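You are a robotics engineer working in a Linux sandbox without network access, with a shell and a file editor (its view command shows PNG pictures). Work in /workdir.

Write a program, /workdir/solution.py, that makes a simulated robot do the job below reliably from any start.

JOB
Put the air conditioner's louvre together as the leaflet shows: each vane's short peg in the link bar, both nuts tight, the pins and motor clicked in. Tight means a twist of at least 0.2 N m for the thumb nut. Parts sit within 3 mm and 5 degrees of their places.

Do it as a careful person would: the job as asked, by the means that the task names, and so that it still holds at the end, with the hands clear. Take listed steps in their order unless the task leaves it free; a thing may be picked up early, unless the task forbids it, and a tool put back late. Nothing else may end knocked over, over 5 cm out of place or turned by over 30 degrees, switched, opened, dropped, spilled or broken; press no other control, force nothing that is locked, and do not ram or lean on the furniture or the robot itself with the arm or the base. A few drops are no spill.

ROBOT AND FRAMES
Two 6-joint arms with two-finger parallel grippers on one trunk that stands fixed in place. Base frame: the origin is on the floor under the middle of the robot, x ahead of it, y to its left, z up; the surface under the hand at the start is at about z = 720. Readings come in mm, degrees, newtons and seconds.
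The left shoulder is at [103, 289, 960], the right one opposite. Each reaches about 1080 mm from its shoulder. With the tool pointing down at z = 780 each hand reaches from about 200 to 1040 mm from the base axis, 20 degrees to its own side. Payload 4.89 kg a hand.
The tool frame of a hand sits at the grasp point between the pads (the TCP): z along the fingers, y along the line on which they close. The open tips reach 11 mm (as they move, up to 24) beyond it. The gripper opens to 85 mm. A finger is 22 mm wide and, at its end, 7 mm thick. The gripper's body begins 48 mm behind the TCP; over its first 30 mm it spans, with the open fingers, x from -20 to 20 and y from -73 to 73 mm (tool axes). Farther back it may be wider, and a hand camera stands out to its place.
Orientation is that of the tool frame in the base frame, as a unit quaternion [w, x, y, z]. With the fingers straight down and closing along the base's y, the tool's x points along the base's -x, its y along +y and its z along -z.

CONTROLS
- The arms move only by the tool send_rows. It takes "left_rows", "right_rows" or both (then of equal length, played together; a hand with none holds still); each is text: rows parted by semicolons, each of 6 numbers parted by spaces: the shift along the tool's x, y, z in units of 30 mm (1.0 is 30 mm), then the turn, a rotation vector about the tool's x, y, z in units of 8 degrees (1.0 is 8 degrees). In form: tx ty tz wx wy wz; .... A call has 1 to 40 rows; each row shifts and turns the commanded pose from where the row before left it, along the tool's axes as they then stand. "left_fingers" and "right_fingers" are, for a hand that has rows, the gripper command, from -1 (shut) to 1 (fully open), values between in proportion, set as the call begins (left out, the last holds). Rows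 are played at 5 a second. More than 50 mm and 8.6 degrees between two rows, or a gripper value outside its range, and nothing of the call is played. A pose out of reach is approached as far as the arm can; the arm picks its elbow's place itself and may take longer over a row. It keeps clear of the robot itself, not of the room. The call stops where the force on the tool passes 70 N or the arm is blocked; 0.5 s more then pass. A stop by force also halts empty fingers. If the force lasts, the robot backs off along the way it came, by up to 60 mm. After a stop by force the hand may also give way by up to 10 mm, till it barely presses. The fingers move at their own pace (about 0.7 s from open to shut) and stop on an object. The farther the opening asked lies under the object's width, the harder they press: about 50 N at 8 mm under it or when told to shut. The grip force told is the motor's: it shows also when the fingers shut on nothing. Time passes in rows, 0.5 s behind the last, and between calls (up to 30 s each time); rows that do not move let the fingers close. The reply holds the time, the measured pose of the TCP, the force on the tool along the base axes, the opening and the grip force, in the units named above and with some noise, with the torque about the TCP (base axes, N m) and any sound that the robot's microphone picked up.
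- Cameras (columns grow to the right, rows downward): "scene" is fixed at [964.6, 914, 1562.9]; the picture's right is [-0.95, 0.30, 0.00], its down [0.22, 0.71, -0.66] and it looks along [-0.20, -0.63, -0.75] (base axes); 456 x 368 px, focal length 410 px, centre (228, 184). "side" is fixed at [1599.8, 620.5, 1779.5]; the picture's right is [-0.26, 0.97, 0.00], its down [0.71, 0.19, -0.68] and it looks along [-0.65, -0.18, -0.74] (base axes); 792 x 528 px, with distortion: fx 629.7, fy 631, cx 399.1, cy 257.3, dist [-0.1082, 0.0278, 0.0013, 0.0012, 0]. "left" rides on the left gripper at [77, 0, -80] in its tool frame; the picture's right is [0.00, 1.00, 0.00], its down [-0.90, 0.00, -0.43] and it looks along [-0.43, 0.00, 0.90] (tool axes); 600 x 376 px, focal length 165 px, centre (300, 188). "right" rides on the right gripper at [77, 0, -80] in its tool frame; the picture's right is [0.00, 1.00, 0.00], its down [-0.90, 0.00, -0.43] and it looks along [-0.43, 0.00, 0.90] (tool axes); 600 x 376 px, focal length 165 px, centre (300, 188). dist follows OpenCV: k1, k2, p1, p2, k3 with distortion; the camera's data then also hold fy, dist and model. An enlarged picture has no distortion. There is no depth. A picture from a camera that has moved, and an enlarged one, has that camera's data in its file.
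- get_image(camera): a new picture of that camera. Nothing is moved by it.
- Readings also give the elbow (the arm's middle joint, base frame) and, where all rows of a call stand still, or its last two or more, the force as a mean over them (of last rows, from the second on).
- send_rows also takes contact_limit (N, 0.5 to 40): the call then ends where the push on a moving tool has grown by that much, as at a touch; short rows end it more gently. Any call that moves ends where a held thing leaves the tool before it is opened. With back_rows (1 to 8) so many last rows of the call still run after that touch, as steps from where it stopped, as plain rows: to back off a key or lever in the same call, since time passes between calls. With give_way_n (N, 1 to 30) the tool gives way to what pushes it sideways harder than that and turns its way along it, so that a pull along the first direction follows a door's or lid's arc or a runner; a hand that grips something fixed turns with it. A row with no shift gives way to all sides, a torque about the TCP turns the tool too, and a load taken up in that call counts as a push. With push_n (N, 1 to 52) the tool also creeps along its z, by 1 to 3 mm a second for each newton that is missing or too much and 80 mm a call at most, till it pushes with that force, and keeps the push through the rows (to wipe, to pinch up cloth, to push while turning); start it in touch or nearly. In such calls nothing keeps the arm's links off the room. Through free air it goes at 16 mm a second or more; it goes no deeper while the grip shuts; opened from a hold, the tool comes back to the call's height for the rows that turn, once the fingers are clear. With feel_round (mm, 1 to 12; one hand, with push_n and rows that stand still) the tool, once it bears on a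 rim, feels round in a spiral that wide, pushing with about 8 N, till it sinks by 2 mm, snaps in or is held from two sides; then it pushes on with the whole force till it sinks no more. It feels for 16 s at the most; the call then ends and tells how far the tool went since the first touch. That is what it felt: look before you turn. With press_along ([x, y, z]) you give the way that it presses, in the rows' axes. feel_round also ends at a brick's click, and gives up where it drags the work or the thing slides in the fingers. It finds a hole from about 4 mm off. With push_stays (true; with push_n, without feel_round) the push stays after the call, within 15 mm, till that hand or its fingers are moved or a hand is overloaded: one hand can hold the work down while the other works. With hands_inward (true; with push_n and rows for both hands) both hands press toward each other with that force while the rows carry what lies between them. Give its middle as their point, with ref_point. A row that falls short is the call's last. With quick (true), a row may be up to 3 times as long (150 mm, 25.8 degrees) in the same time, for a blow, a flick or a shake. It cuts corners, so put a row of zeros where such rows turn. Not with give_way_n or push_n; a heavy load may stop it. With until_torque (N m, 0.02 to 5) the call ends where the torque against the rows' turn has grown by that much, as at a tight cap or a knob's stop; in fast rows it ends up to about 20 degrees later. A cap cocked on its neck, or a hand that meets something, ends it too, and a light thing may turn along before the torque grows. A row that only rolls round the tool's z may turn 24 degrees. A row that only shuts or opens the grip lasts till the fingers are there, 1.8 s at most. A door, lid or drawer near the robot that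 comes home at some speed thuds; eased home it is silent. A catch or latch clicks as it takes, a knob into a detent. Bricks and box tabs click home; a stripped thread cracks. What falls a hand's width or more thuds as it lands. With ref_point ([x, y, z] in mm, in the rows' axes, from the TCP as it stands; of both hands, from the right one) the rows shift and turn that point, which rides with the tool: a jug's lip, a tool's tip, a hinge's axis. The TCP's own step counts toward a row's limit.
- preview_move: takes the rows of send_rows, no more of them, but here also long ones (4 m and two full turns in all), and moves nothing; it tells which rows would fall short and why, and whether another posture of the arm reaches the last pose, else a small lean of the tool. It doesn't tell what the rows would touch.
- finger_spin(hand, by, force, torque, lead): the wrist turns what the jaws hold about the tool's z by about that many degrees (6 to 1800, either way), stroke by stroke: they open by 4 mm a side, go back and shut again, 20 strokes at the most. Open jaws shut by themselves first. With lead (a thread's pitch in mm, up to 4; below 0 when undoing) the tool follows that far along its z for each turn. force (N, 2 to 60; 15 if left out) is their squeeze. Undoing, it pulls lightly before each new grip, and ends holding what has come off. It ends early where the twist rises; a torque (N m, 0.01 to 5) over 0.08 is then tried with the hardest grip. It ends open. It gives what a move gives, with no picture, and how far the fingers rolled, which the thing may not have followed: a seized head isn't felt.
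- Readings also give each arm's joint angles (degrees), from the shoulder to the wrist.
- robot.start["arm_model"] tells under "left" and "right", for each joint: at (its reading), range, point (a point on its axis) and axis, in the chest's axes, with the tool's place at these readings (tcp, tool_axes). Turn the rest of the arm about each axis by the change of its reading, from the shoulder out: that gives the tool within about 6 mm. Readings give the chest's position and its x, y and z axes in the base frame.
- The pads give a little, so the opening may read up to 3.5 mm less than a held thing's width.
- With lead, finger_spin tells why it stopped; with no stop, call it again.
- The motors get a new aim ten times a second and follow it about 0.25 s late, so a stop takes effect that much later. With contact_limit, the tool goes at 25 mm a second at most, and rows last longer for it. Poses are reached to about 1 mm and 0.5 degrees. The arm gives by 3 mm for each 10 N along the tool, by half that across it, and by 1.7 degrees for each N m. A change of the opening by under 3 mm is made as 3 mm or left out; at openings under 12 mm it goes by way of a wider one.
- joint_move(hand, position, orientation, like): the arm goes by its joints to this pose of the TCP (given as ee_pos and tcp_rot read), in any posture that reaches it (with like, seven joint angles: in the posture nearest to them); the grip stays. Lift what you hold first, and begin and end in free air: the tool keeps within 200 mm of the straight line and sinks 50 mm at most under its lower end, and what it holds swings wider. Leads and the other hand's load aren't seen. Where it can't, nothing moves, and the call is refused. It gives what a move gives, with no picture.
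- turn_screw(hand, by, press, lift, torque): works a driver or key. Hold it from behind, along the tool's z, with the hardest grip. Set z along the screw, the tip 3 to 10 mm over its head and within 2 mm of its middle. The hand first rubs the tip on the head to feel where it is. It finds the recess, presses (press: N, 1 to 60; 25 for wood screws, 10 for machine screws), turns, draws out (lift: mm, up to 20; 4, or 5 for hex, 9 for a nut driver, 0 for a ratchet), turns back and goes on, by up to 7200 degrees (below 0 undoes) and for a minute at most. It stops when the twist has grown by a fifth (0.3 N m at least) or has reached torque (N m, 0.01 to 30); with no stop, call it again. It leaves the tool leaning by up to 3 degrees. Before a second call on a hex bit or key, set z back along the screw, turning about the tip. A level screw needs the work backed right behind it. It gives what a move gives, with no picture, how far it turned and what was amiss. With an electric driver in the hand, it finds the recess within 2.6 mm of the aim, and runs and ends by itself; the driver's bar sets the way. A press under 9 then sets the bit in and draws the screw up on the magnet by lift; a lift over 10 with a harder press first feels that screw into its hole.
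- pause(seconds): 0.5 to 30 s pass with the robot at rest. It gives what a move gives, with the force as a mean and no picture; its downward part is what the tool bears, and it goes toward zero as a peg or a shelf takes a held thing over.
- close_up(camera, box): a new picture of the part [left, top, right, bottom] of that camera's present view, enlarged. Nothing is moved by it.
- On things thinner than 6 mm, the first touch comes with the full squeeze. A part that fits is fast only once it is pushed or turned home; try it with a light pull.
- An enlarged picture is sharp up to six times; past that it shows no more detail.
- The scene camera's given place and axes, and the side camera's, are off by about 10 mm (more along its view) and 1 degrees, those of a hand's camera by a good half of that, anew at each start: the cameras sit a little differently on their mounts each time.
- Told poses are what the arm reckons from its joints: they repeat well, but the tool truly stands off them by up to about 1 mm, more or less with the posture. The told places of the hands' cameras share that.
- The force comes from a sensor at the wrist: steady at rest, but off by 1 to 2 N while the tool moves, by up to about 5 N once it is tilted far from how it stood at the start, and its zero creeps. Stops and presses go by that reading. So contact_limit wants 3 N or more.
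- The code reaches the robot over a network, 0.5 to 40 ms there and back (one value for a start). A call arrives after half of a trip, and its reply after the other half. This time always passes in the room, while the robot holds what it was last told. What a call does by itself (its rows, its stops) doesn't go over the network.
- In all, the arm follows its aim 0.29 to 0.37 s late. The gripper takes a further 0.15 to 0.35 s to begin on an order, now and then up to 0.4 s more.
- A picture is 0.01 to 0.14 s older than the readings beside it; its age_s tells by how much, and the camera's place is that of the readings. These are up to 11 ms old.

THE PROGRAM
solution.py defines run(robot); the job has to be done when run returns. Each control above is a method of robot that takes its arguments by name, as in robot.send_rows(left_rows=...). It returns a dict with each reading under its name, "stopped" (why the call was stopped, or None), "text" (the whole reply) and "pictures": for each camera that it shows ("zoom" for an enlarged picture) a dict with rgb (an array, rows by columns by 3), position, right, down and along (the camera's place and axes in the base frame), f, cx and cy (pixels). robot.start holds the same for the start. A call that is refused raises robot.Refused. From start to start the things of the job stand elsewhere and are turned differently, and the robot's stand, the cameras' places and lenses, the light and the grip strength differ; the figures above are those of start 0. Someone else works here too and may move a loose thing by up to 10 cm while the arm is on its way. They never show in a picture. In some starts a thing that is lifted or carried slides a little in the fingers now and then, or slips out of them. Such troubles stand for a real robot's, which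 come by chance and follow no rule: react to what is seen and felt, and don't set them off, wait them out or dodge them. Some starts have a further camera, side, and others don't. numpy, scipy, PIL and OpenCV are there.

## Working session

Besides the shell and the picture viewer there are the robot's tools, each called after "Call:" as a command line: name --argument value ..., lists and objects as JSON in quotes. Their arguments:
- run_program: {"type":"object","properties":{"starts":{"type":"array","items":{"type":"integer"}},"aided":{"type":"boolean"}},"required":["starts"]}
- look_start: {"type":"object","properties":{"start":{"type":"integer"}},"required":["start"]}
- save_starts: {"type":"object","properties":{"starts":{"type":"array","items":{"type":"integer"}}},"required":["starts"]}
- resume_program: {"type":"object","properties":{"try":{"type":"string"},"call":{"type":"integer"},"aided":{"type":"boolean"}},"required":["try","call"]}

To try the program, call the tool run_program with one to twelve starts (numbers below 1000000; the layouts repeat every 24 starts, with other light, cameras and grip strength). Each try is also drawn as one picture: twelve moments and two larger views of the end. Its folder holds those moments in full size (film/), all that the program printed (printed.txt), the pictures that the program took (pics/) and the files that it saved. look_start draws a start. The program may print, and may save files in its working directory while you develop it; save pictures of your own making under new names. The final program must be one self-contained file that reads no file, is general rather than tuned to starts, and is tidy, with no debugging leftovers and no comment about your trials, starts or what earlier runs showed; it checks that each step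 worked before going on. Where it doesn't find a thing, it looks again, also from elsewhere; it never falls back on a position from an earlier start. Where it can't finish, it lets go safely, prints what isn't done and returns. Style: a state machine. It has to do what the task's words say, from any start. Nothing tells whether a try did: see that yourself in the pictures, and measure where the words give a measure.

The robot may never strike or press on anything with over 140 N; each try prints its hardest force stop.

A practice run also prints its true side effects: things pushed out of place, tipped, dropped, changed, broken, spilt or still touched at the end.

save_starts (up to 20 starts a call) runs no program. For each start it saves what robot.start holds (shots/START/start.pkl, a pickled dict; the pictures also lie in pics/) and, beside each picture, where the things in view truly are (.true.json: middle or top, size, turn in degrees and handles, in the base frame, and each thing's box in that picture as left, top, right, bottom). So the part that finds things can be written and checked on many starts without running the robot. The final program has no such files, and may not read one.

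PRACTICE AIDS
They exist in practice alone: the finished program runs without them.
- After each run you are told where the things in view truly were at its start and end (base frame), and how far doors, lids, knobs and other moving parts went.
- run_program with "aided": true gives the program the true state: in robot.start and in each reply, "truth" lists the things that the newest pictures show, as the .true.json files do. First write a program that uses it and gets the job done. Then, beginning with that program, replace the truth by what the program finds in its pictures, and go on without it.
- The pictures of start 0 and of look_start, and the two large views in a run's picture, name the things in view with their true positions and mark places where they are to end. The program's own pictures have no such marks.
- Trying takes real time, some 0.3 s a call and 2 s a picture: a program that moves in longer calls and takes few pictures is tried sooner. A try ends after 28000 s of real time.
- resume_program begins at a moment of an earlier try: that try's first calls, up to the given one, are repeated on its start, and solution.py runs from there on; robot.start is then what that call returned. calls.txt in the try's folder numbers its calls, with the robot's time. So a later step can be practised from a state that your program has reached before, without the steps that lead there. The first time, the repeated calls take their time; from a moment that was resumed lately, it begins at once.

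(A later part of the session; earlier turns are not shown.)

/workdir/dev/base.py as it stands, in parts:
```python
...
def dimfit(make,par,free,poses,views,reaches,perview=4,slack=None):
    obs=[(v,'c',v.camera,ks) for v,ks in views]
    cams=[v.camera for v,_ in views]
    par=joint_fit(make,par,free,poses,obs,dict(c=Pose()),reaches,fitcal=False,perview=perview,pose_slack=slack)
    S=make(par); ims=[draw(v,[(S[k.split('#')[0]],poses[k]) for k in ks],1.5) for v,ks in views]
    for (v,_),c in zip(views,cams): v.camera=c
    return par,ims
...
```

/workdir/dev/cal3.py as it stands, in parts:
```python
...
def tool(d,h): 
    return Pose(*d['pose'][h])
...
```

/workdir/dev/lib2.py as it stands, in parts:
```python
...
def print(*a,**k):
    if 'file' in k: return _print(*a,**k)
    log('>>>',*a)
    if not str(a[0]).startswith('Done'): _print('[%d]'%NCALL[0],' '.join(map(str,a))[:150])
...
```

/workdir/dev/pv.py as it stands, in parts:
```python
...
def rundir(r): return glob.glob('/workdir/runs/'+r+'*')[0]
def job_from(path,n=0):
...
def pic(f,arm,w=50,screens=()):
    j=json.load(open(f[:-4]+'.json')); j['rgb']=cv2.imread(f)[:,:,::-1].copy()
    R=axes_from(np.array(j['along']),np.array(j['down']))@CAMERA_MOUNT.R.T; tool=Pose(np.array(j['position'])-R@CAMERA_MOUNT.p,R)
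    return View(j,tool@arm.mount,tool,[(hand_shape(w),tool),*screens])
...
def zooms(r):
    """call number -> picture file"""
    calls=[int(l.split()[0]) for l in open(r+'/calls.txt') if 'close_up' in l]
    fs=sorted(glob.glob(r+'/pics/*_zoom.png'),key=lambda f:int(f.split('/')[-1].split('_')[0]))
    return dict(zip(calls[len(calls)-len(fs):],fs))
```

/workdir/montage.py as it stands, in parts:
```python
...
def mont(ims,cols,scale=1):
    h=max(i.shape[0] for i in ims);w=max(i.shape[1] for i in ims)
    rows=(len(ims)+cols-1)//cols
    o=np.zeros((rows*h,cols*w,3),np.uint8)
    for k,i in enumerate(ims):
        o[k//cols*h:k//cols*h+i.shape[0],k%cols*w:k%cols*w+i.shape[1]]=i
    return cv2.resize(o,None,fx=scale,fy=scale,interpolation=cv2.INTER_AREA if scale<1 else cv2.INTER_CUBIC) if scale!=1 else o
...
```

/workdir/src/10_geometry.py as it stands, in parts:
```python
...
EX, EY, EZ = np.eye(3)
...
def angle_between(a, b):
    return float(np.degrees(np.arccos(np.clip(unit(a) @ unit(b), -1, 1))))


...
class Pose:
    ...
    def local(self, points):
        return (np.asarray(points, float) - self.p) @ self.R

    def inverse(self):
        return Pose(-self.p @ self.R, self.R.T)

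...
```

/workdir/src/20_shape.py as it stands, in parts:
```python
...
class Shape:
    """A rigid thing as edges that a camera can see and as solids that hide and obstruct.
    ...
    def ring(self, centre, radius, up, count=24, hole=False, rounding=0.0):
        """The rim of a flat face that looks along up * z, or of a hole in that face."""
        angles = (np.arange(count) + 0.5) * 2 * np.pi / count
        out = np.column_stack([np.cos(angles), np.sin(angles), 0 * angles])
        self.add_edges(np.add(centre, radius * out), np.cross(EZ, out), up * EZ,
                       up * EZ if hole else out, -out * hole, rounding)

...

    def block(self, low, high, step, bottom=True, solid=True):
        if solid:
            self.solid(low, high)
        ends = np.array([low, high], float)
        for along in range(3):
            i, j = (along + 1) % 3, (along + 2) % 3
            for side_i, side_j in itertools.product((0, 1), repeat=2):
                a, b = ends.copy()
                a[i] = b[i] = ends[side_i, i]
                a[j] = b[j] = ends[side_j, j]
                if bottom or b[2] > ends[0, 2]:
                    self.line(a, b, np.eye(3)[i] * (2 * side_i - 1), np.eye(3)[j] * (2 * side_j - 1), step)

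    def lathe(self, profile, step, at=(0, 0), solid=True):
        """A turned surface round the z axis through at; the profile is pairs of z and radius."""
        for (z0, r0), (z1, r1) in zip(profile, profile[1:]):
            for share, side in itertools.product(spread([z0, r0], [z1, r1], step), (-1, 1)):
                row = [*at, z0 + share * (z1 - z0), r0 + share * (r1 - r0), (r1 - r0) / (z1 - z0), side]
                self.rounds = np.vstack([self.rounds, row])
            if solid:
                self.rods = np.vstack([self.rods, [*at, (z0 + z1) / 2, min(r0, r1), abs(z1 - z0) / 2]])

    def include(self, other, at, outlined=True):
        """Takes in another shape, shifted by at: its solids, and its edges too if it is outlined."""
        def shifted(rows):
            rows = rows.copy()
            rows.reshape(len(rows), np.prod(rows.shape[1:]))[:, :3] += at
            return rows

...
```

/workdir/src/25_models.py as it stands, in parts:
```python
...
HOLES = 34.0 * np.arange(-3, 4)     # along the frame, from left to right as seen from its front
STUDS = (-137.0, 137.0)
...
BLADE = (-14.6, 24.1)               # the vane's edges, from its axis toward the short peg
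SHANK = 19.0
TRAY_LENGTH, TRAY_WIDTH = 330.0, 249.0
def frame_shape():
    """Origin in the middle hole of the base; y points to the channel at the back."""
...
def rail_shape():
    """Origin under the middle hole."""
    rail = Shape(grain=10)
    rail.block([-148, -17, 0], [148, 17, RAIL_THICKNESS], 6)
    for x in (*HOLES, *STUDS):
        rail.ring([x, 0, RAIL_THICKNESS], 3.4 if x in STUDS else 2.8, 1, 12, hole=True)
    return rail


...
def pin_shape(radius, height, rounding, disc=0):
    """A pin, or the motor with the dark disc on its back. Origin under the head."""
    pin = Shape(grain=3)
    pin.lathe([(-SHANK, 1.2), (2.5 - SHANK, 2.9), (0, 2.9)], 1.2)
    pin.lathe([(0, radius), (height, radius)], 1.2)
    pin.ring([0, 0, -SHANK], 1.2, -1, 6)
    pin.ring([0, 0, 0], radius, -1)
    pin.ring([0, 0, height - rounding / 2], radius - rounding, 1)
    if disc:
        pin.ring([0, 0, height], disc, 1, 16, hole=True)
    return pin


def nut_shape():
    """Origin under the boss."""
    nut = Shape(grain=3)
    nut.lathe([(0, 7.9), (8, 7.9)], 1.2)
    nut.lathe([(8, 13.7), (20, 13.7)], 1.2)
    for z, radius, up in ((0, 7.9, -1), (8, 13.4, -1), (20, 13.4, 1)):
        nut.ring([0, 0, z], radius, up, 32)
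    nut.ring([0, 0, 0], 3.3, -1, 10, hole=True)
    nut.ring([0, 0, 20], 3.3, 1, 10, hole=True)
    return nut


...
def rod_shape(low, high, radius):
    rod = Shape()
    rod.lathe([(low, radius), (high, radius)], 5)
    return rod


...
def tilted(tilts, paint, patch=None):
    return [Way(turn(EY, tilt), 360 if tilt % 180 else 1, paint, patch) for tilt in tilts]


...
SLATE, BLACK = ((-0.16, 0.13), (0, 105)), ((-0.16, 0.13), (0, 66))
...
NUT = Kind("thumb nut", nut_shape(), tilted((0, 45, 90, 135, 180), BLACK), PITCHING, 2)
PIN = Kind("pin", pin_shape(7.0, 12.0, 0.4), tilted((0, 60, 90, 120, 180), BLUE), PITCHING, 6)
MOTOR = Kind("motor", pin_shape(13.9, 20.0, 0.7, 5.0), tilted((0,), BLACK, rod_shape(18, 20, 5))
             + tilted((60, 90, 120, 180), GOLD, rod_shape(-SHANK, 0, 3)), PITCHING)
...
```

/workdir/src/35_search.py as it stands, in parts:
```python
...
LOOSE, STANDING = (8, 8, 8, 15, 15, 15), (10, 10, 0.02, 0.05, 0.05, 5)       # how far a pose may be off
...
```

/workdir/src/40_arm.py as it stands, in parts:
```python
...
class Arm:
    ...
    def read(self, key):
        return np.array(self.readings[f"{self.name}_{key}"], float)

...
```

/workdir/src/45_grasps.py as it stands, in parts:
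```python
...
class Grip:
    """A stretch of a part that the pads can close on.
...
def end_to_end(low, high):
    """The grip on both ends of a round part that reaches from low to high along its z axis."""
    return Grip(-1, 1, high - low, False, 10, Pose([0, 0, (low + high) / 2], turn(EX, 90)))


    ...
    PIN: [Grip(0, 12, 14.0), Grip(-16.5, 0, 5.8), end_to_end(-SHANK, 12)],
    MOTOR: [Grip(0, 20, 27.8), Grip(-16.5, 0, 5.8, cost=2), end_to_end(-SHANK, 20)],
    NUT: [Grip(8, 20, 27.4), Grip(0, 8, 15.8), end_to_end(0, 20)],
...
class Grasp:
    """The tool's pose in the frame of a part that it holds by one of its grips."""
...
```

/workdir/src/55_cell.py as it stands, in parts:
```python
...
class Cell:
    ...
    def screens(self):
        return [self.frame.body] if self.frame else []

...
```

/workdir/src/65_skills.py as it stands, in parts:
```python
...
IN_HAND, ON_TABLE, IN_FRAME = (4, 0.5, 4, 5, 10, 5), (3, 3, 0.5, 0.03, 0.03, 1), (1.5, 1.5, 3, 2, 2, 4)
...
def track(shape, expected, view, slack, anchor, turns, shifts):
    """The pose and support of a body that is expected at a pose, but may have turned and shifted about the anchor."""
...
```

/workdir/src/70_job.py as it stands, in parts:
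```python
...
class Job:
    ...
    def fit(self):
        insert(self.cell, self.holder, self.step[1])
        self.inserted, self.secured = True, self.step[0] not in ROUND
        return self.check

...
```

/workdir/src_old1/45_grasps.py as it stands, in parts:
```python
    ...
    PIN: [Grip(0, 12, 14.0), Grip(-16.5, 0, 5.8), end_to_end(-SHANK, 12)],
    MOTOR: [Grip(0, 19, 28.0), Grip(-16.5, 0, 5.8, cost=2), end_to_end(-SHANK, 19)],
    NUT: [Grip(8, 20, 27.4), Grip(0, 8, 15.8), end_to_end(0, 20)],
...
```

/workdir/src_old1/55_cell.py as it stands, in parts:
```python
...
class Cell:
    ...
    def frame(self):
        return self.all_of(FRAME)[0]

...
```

View /workdir/v/a.png

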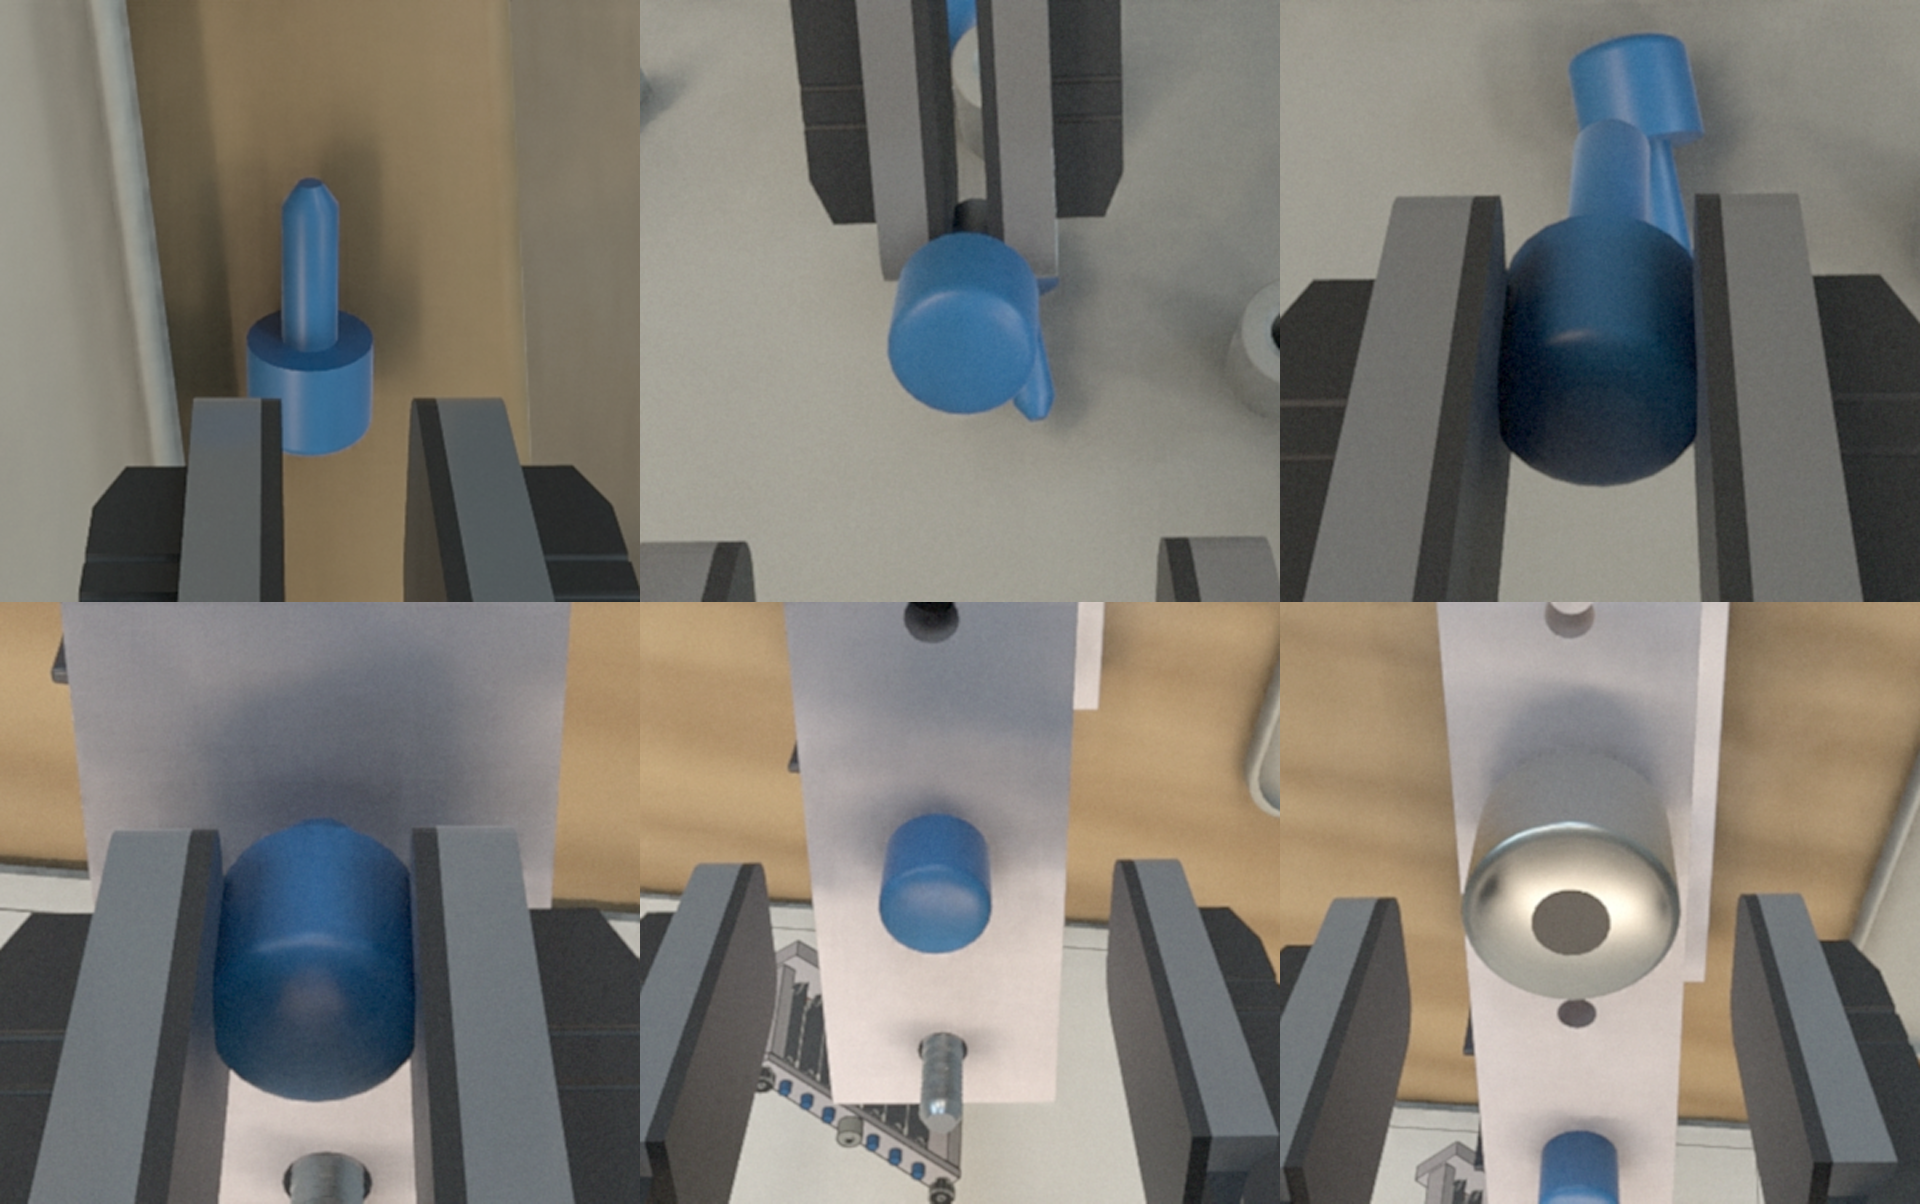

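```bash
cd /workdir && cat > dev/t1.py <<'E'
exec(open('/workdir/dev/pv.py').read())
r=rundir('019'); Z=zooms(r)
c=job_from(r+'/states/245.pkl').cell; L,R=c.arms
def pin(p):
    s=Shape(grain=3); s.lathe([(-p['L'],p['rt']),(p['c']-p['L'],p['rs'])],0.9); s.lathe([(p['c']-p['L'],p['rs']),(0,p['rs'])],1.23); s.lathe([(0,p['r']),(p['H']-1,p['r'])],1.23)
    s.ring([0,0,-p['L']],p['rt'],-1,8); s.ring([0,0,0],p['r'],-1,32); s.ring([0,0,p['H']],p['r'],1,32,rounding=p['ro']); return s
P0=dict(L=19,rt=1.3,c=3,rs=2.9,r=7,H=12,ro=1.0)
if sys.argv[1]=='a':
    t=min(job_from(r+'/states/245.pkl').cell.parts,key=lambda t:np.linalg.norm(t.middle-[433,146,727]))
    V=[pic(Z[247],L,40),pic(Z[249],L,40),pic(Z[252],R,10)]
    pose,q=fit(PIN.shape,t.pose,V[:2],(3,2,1.5,1,.7,.5),LOOSE); print(q)
    poses=dict(p=pose)
    par,ims=dimfit(lambda p:dict(p=pin(p)),P0,list(P0),poses,[(v,['p']) for v in V],[1.5,1,1,.7,.5,.5,.4,.3,.3],perview=4)
    cv2.imwrite('v/a.png',mont(ims,2,1))
else:
    F=job_from(r+'/states/245.pkl').cell.frame.pose
    def rail(p,pins=(),motor=False):
        s=Shape(); s.block([-148,-p['w'],p['z']-10],[148,p['w'],p['z']],6)
        for x in HOLES:
            if x not in pins: s.ring([x,0,p['z']+p['hz']],p['hr'],1,24,hole=True)
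        for x in pins:
            t=Shape(); t.lathe([(0,p['r']),(p['H']-1,p['r'])],1.23); t.ring([0,0,p['z0']],p['r'],-1,32); t.ring([0,0,p['H']],p['r'],1,32,rounding=p['ro']); s.include(t,np.array([x,0,p['z']]))
        if motor:
            t=Shape(); t.lathe([(0,p['mr']),(p['mH']-1,p['mr'])],1.23); t.ring([0,0,0.1],p['mr'],-1,32); t.ring([0,0,p['mH']],p['mr'],1,32,rounding=p['mro']); t.ring([0,0,p['mH']+p['mdz']],p['md'],1,24,hole=True); s.include(t,np.array([0,0,p['z']]))
        s.include(frame_shape(),np.zeros(3)); return s
    P=dict(w=17,z=134,hz=0,hr=3.1,r=7,H=12,ro=1,z0=0.05,mr=14,mH=20,mro=1,md=5,mdz=0.1)
    def make(p): return dict(a=rail(p),b=rail(p,[-102]),c=rail(p,[-102,-68]),d=rail(p,[-102,-68,],True))
    obs=[];poses={}
    for n,k,w,st in((229,'a',14,238),(233,'a',14,238),(245,'b',40,245),(273,'b',14,245),(275,'b',14,245),(288,'c',40,288),(304,'c',28,311),(306,'c',28,311),(318,'d',40,318),(334,'d',26,318)):
        v=pic(Z[n],L,w); key=k+'#%d'%st; poses[key]=job_from(r+'/states/%d.pkl'%st).cell.frame.pose
        if w!=40: v.screens.append((rod_shape(-5,42 if w==14 or w==28 else 26,w/2+1),v.tool.shifted(v.tool.z*(2 if w!=14 else 6))))
        obs.append((v,[key]))
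    par,ims=dimfit(make,P,list(P),poses,obs,[1.5,1,1,.7,.5,.5,.4,.3,.3],perview=3,slack=[3,3,.5,.002,.002,.02])
    cv2.imwrite('v/a.png',mont([i[:,200:700] for i in ims],4,.9))
E
python3 dev/t1.py a; python3 dev/t1.py b | head -8
```

```text
0.9567171158413021
support 0.7943433433354304 mad 0.08300788825061867
{'L': '18.77+-0.18', 'rt': '0.35+-0.22', 'c': '1.86+-0.37', 'rs': '2.89+-0.07', 'r': '7.02+-0.10', 'H': '12.30+-0.20', 'ro': '3.48+-0.64'}
c [0. 0. 0.] [-0.  0. -0.]
p [437.48 149.48 726.53] [-137.94   89.79 -176.58]
c [-0.09  0.29  0.09] [-0. -0. -0.]
c [ 0.04 -0.03 -0.01] [0. 0. 0.]
c [ 0.31 -0.05 -0.01] [ 0.  0. -0.]
support 0.9692152276848605 mad 0.02209127475784226
{'w': '17.05+-0.04', 'z': '133.92+-0.21', 'hz': '-0.07+-0.24', 'hr': '3.16+-0.03', 'r': '6.87+-0.04', 'H': '11.24+-0.43', 'ro': '1.39+-0.61', 'z0': '-0.12+-0.20', 'mr': '13.96+-0.06', 'mH': '19.01+-0.50', 'mro': '1.76+-0.70', 'md': '5.03+-0.07', 'mdz': '0.37+-0.48'}
c [-0.  0. -0.] [-0. -0.  0.]
a#238 [770.29 242.17 742.95] [145.4   -0.1    0.05]
b#245 [770.44 242.05 742.89] [145.3   -0.07   0.03]
c#288 [770.56 242.11 742.7 ] [145.33  -0.05   0.06]
c#311 [770.71 242.42 742.35] [145.24  -0.07  -0.07]
d#318 [770.5  242.24 742.83] [145.32  -0.07  -0.01]
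```

View /workdir/v/a.png

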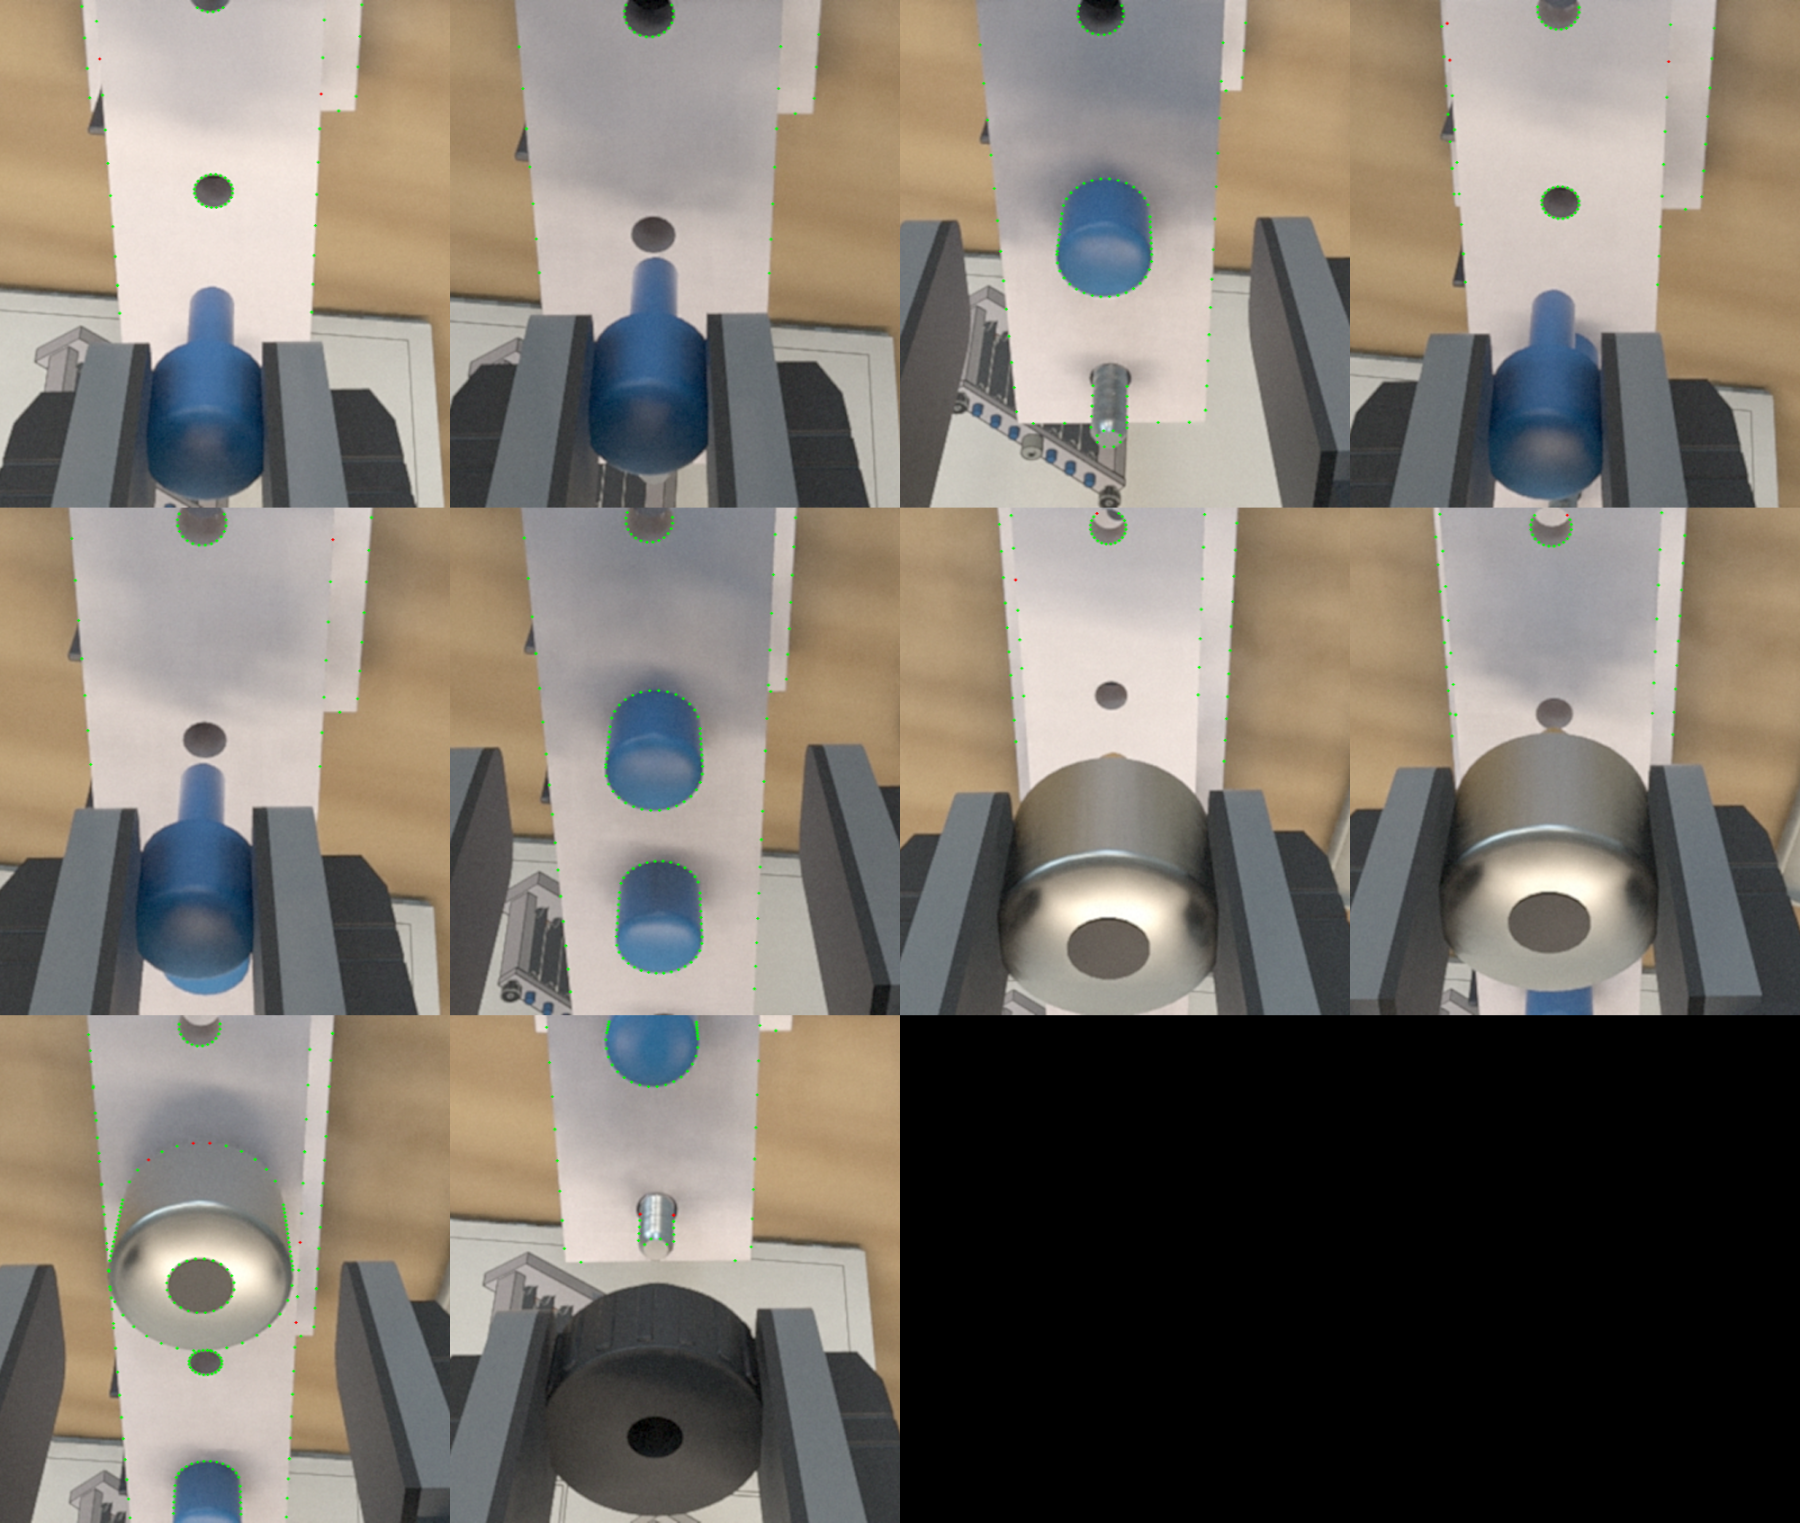

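```bash
cd /workdir && cat > dev/t2.py <<'E'
exec(open('/workdir/dev/pv.py').read())
r=rundir('019'); Z=zooms(r); r8=rundir('018'); Z8=zooms(r8)
c=job_from(r+'/states/245.pkl').cell; L,R=c.arms
def pin(p):
    s=Shape(grain=3); s.lathe([(-p['L'],p['rt']),(p['c']-p['L'],p['rs'])],0.77); s.lathe([(p['c']-p['L'],p['rs']),(0,p['rs'])],1.23); s.lathe([(0,p['r']),(p['H']-1,p['r'])],1.23)
    s.ring([0,0,-p['L']],p['rt'],-1,8); s.ring([0,0,p['c']-p['L']],p['rs'],-1,16,rounding=0.05); s.ring([0,0,0],p['r'],-1,32); s.ring([0,0,p['H']],p['r'],1,32,rounding=p['ro']); return s
P0=dict(L=19,rt=1.3,c=3,rs=2.9,r=6.87,H=11.2,ro=1.4)
if sys.argv[1]=='a':
    t=min(c.parts,key=lambda t:np.linalg.norm(t.middle-[433,146,727]))
    V=[pic(Z[247],L,40),pic(Z[249],L,40),pic(Z[252],R,10)]
    pose,q=fit(pin(P0),t.pose,V[:2],(3,2,1.5,1,.7,.5),LOOSE); print(q)
    p2,q=fit(pin(P0),pose,V[2:],(3,2,1.5,1,.7,.5),(1,1,1,2,2,2)); print(q,p2.p-pose.p); V[2].camera=V[2].camera.shifted(pose.p-p2.p)
    t=min(c.parts,key=lambda t:np.linalg.norm(t.middle-[368,40,731])); t=min(job_from(rundir('017')+'/states/203.pkl').cell.parts,key=lambda t:np.linalg.norm(t.middle-[368,40,731]))
    W=[pic(Z8[205],L,40),pic(Z8[207],L,40),pic(Z8[210],R,19)]
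    pb,q=fit(pin(P0),t.pose,W[:2],(4,3,2,1.5,1,.7,.5),LOOSE); print(q)
    p2,q=fit(pin(P0),pb,W[2:],(3,2,1.5,1,.7,.5),(1,1,1,2,2,2)); print(q,p2.p-pb.p); W[2].camera=W[2].camera.shifted(pb.p-p2.p)
    poses={'p#1':pose,'p#2':pb}
    par,ims=dimfit(lambda p:dict(p=pin(p)),P0,['L','rt','c','rs','H','ro','r'],poses,[(v,['p#1']) for v in V]+[(v,['p#2']) for v in W],[1,.7,.5,.5,.4,.3,.3],perview=4)
    cv2.imwrite('v/a.png',mont([ims[2][:,200:700],ims[5][:,200:700]],2,1.5))
else:
    def nut(p):
        s=Shape(grain=3); s.lathe([(0,p['rb']),(p['hb'],p['rb'])],1.23); s.lathe([(p['hb']+.5,p['r']),(p['H']-.5,p['r'])],1.23); s.rods=np.vstack([s.rods,[0,0,(p['hb']+p['H'])/2,p['r'],(p['H']-p['hb'])/2]])
        s.ring([0,0,0],p['rb'],-1,32); s.ring([0,0,p['hb']],p['r1'],-1,32); s.ring([0,0,p['H']],p['r2'],1,32,rounding=p['ro']); s.ring([0,0,p['H']],p['bore'],1,16,hole=True); return s
    P=dict(rb=7.9,hb=8,r=13.7,H=20,r1=13.5,r2=13.6,ro=.8,bore=3.3)
    t=min(job_from(r+'/states/318.pkl').cell.parts,key=lambda t:np.linalg.norm(t.middle-[397,-46,733]))
    V=[pic(Z[321],R,40),pic(Z[323],R,40),pic(Z[326],L,40),pic(Z[291],R,40),pic(Z[293],R,40)]
    pose,q=fit(nut(P),t.pose,V[:2],(3,2,1.5,1,.7,.5),LOOSE); print(q,pose.p)
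    p2,q=fit(nut(P),pose,V[2:3],(3,2,1.5,1,.7,.5),(1,1,.3,2,2,2)); print(q,p2.p-pose.p); V[2].camera=V[2].camera.shifted(pose.p-p2.p)
    poses={'n':pose}
    par,ims=dimfit(lambda p:dict(n=nut(p)),P,list(P),poses,[(v,['n']) for v in V],[1,.7,.5,.5,.4,.3,.3],perview=4)
    r7=rundir('017'); Z7=zooms(r7); print(list(Z7))
    cv2.imwrite('v/b.png',mont([ims[2][:,200:700],ims[0][:,200:700],ims[1][:,200:700]],3,1.2))
E
python3 dev/t2.py a; python3 dev/t2.py b; python3 -c "
import cv2,numpy as np
a,b=cv2.imread('v/a.png'),cv2.imread('v/b.png'); w=max(a.shape[1],b.shape[1])
cv2.imwrite('v/a.png',np.vstack([np.pad(i,((0,0),(0,w-i.shape[1]),(0,0))) for i in (a,b)]))"
```

```text
0.8757580471293732
0.9936515157783692 [ 1.   -1.81  0.84]
0.9423440522217353
0.939388383454781 [ 0.4  -2.55  0.03]
support 0.9437148573726353 mad 0.0649864155373642
{'L': '18.77+-0.12', 'rt': '1.15+-0.11', 'c': '2.35+-0.16', 'rs': '2.88+-0.04', 'H': '12.07+-0.15', 'ro': '2.51+-0.37', 'r': '6.93+-0.04'}
c [-0.  0.  0.] [-0. -0. -0.]
p#1 [437.35 149.65 726.47] [35.27 89.75 -3.5 ]
p#2 [362.95  38.23 731.31] [-43.89  89.61 105.17]
c [-0.12  0.1   0.06] [-0. -0. -0.]
c [-0.03 -0.13 -0.04] [ 0. -0. -0.]
c [0.02 0.04 0.06] [-0.  0.  0.]
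c [0.02 0.04 0.02] [-0.  0. -0.]
c [0.05 0.05 0.02] [-0.  0. -0.]
c [-0.04 -0.06 -0.08] [ 0. -0.  0.]
0.9737760841952541 [396.54 -46.09 723.14]
0.99933410709046 [-0.21  0.75 -0.12]
support 0.9796855065221972 mad 0.07638524455632373
{'rb': '7.90+-1.00', 'hb': '8.00+-1.00', 'r': '13.83+-0.08', 'H': '20.00+-1.00', 'r1': '13.33+-1.00', 'r2': '13.73+-0.10', 'ro': '1.41+-0.47', 'bore': '3.09+-0.07'}
c [0. 0. 0.] [-0.  0.  0.]
n [396.9  -46.67 723.24] [-0.04 -0.24  0.01]
c [ 0.09 -0.02 -0.01] [0. 0. 0.]
c [-0.19  0.01  0.08] [-0. -0. -0.]
c [ 0.56  0.25 -0.11] [-0.  0. -0.]
c [0.13 0.17 0.1 ] [-0.  0.  0.]
c [0.36 0.37 0.07] [-0.01  0.01  0.  ]
[166, 168, 170, 175, 179, 181, 184, 190, 192, 194, 202, 205, 207, 209]
```

View /workdir/v/a.png

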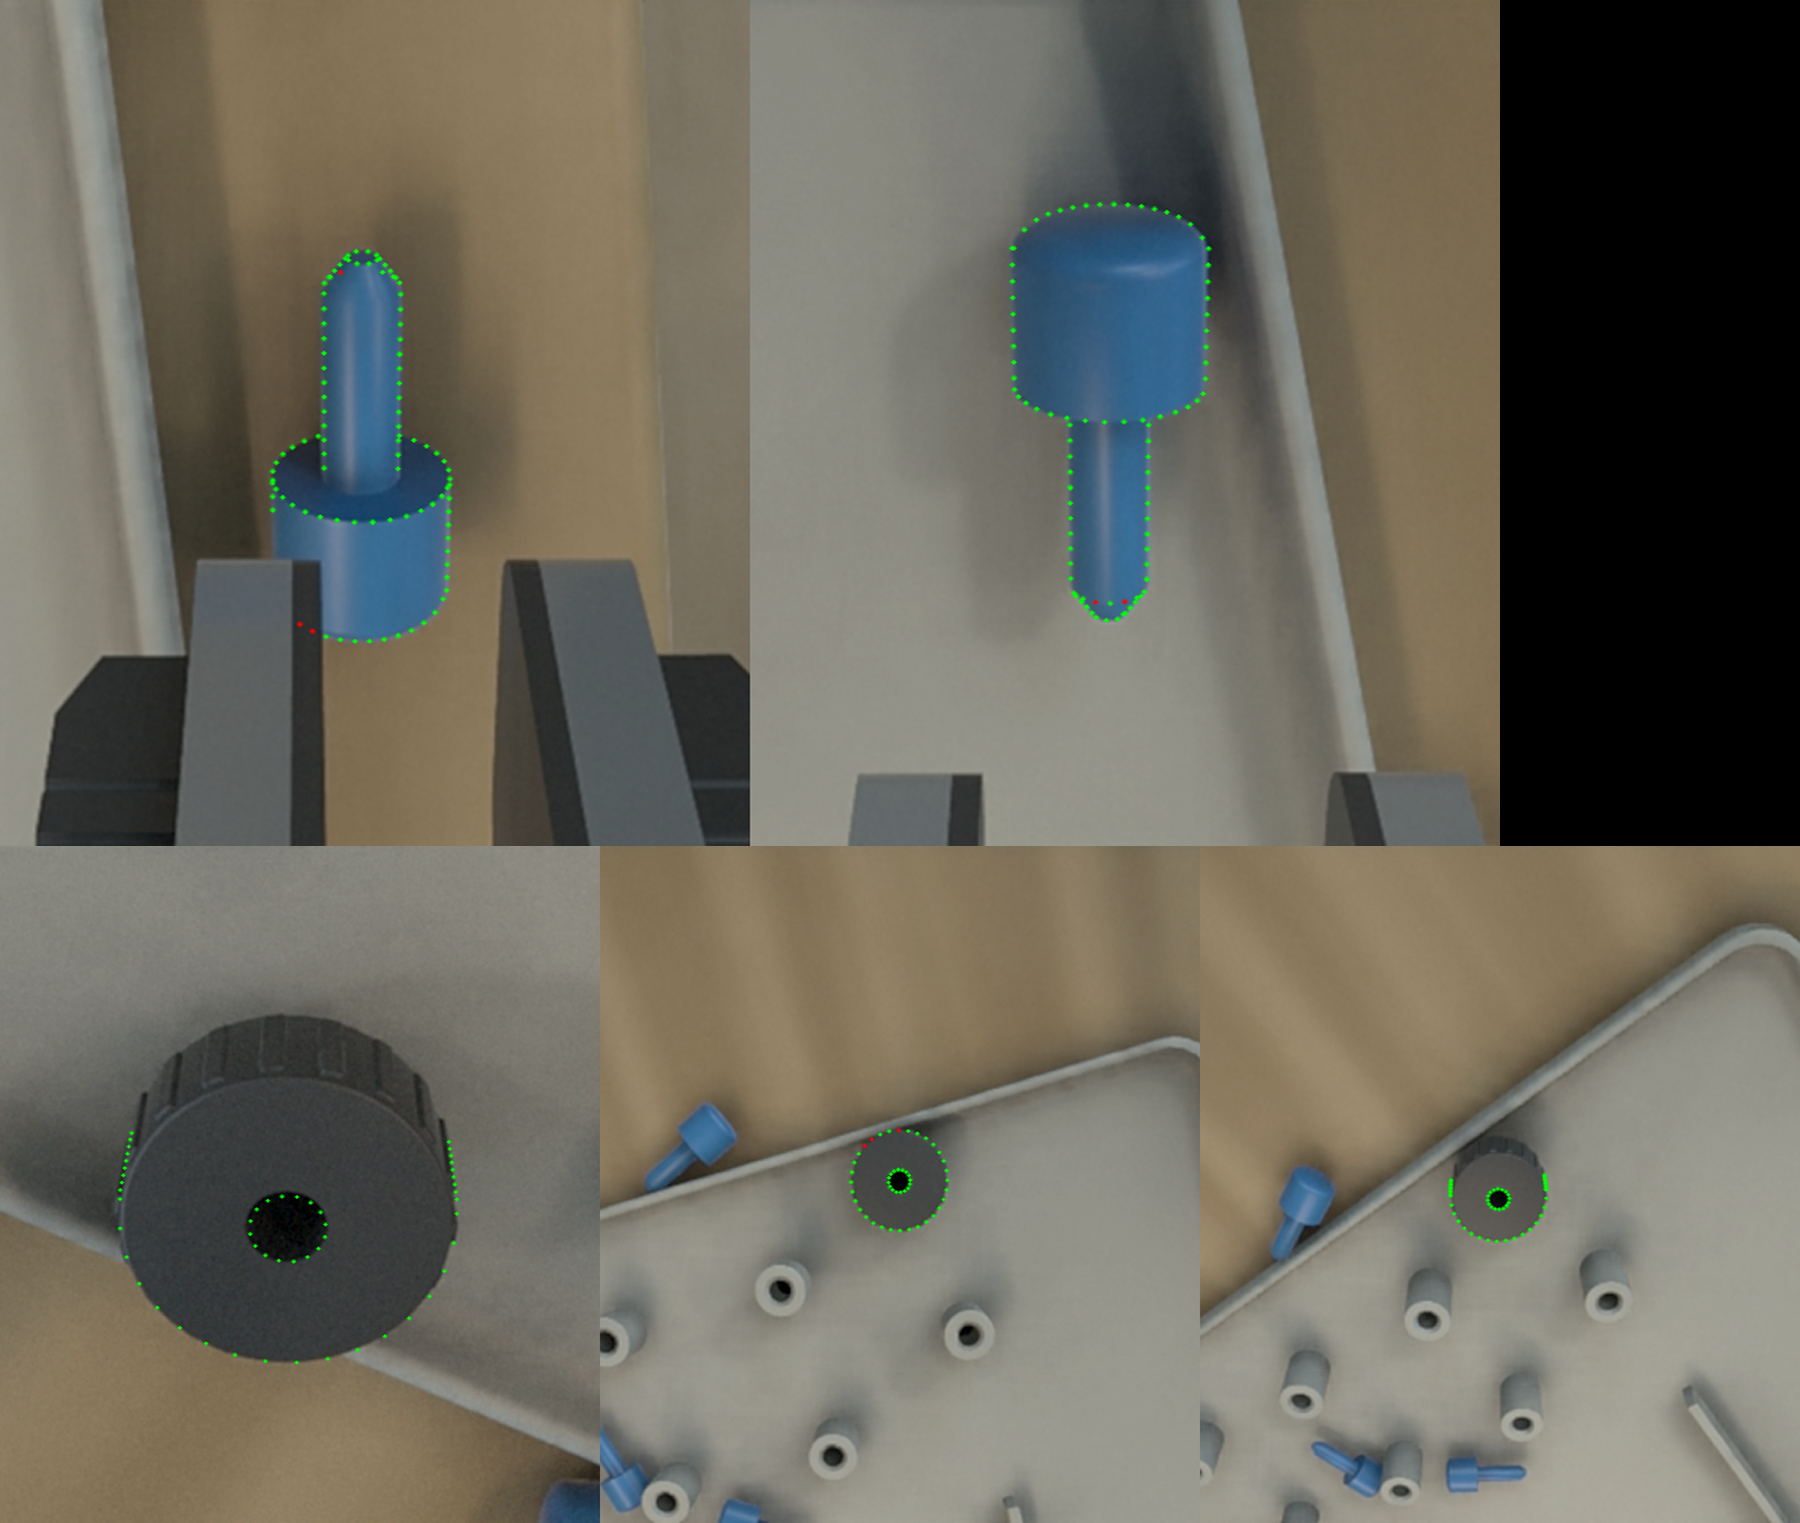

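```bash
cd /workdir && python3 - <<'E'
p='src/25_models.py'; s=open(p).read()
s=s.replace('''    pin.lathe([(-SHANK, 1.2), (2.5 - SHANK, 2.9), (0, 2.9)], 1.2)
    pin.lathe([(0, radius), (height, radius)], 1.2)
    pin.ring([0, 0, -SHANK], 1.2, -1, 6)
    pin.ring([0, 0, 0], radius, -1)
    pin.ring([0, 0, height - rounding / 2], radius - rounding, 1)
''','''    pin.lathe([(-SHANK, 1.15), (2.4 - SHANK, 2.88), (0, 2.88)], 1.2)
    pin.lathe([(0, radius), (height - rounding, radius)], 1.2)
    pin.lathe([(height - rounding, radius), (height, radius - 0.3)], 5, outlined=False)
    pin.ring([0, 0, -SHANK], 1.15, -1, 6)
    pin.ring([0, 0, 2.4 - SHANK], 2.88, -1, 14, rounding=0.05)
    pin.ring([0, 0, 0], radius, -1, 32)
    pin.ring([0, 0, height], radius, 1, 32, rounding=rounding)
''')
s=s.replace('''    pin.lathe([(0, radius), (height - rounding, radius)], 1.2)
    pin.lathe([(height - rounding, radius), (height, radius - 0.3)], 5, outlined=False)
''','''    pin.lathe([(0, radius), (height - rounding, radius)], 1.2, solid=False)
    pin.rod(0, height, radius)
''')
s=s.replace("SHANK = 19.0","SHANK = 18.8").replace("pin_shape(7.0, 12.0, 0.4)","pin_shape(6.9, 11.9, 2.4)").replace("pin_shape(13.9, 20.0, 0.7, 5.0), tilted((0,), BLACK, rod_shape(18, 20, 5))","pin_shape(13.95, 19.2, 2.0, 5.0), tilted((0,), BLACK, rod_shape(17, 19, 5))")
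s=s.replace("3.4 if x in STUDS else 2.8, 1, 12","3.4 if x in STUDS else 3.16, 1, 16").replace("nut.ring([0, 0, 20], 3.3, 1, 10, hole=True)","nut.ring([0, 0, 20], 3.1, 1, 10, hole=True)")
s=s.replace("    rod.lathe([(low, radius), (high, radius)], 5)","    rod.rod(low, high, radius)")
open(p,'w').write(s)
p='src/20_shape.py'; s=open(p).read()
s=s.replace('''    def block(self, low''','''    def rod(self, low, high, radius, at=(0, 0)):
        self.rods = np.vstack([self.rods, [*at, (low + high) / 2, radius, (high - low) / 2]])

    def block(self, low''')
s=s.replace('''                self.rods = np.vstack([self.rods, [*at, (z0 + z1) / 2, min(r0, r1), abs(z1 - z0) / 2]])''','''                self.rod(z0, z1, min(r0, r1), at)''')
open(p,'w').write(s)
p='src/45_grasps.py'; s=open(p).read()
s=s.replace("MOTOR: [Grip(0, 20, 27.8), Grip(-16.5, 0, 5.8, cost=2), end_to_end(-SHANK, 20)]","MOTOR: [Grip(0, 19, 28.0), Grip(-16.5, 0, 5.8, cost=2), end_to_end(-SHANK, 19)]")
open(p,'w').write(s)
E
cat > dev/t1.py <<'E'
exec(open('/workdir/dev/pv.py').read())
r=rundir('019'); Z=zooms(r)
c=job_from(r+'/states/245.pkl').cell; L,R=c.arms
def make(p):
    s=rail_shape(); t=Shape(); t.include(s,np.array([0,0,124.])); t.include(PIN.shape,np.array([-102,0,134.]))
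    t.lathe([(134.5,p['r']),(p['h']-p['c'],p['r'])],1.23,(-137,0)); t.ring([-137,0,p['h']],p['rt'],1,16); t.ring([-137,0,p['h']-p['c']],p['r'],1,16,rounding=.02); return dict(a=t)
P=dict(r=2.95,h=147,c=.8,rt=2.2); obs=[];poses={}
for n,w,st in((245,40,245),(334,26,318),(336,26,318),(345,26,318),(347,26,318)):
    v=pic(Z[n],L,w); key='a#%d'%st; poses[key]=job_from(r+'/states/%d.pkl'%st).cell.frame.pose
    if w!=40: v.screens.append((rod_shape(4,17,14.5),v.tool.shifted(v.tool.z*8)))
    obs.append((v,[key]))
par,ims=dimfit(make,P,list(P),poses,obs,[1.5,1,1,.7,.5,.5,.4,.3,.3],perview=3,slack=[3,3,.5,.002,.002,.02])
cv2.imwrite('v/a.png',mont([cv2.resize(i[y:y+200,350:550],None,fx=2,fy=2,interpolation=cv2.INTER_CUBIC) for i,y in zip(ims,(350,130,130,130,130))],5,.9))
# in-hand bias
for st,ns in((227,(227,229,233)),(271,(271,273,275))):
    j=job_from((rundir('018') if st==227 else r)+'/states/%d.pkl'%st); a=j.cell.arms[0]
    for n in ns:
        v=pic(Z[n],a,14); p,q=track(PIN.shape,v.tool@a.grasp.pose.inverse(),v,IN_HAND,v.tool.shifted(18*v.tool.z),[np.eye(3)],np.zeros((1,3)))
        g=Grasp(a.grasp.grip,p.inverse()@v.tool); print(n,'%.2f'%q,a.grasp.tips,g.tips,'tip in tool',v.tool.local(p([0,0,-18.8])),'slant %.1f'%angle_between(g.pose.z,-EZ))
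E
python3 dev/t1.py | grep -v "^c "
```

```text
support 0.9612888728877015 mad 0.033757534555205033
{'r': '2.92+-0.04', 'h': '146.30+-0.12', 'c': '1.34+-1.00', 'rt': '2.00+-0.06'}
a#245 [770.58 242.08 742.92] [145.32  -0.05  -0.  ]
a#318 [770.2  242.51 743.38] [145.35  -0.19   0.  ]
227 0.92 [-0.65  0.02  3.58] [ 2.   -0.13  0.21] tip in tool [ 2.69  0.23 43.71] slant 2.1
229 0.96 [-0.65  0.02  3.58] [ 1.62 -0.11  0.64] tip in tool [ 2.31  0.32 44.15] slant 2.1
233 0.97 [-0.65  0.02  3.58] [ 1.72 -0.09  0.48] tip in tool [ 2.39  0.32 43.99] slant 2.1
271 0.97 [-3.11 -0.08  4.15] [-0.26 -0.21  0.68] tip in tool [ 0.44  0.82 44.25] slant 2.7
273 0.97 [-3.11 -0.08  4.15] [-0.57 -0.14  1.  ] tip in tool [ 0.13  0.6  44.58] slant 2.4
275 0.96 [-3.11 -0.08  4.15] [-0.9  -0.11  1.4 ] tip in tool [-0.15  0.58 45.  ] slant 2.5
```

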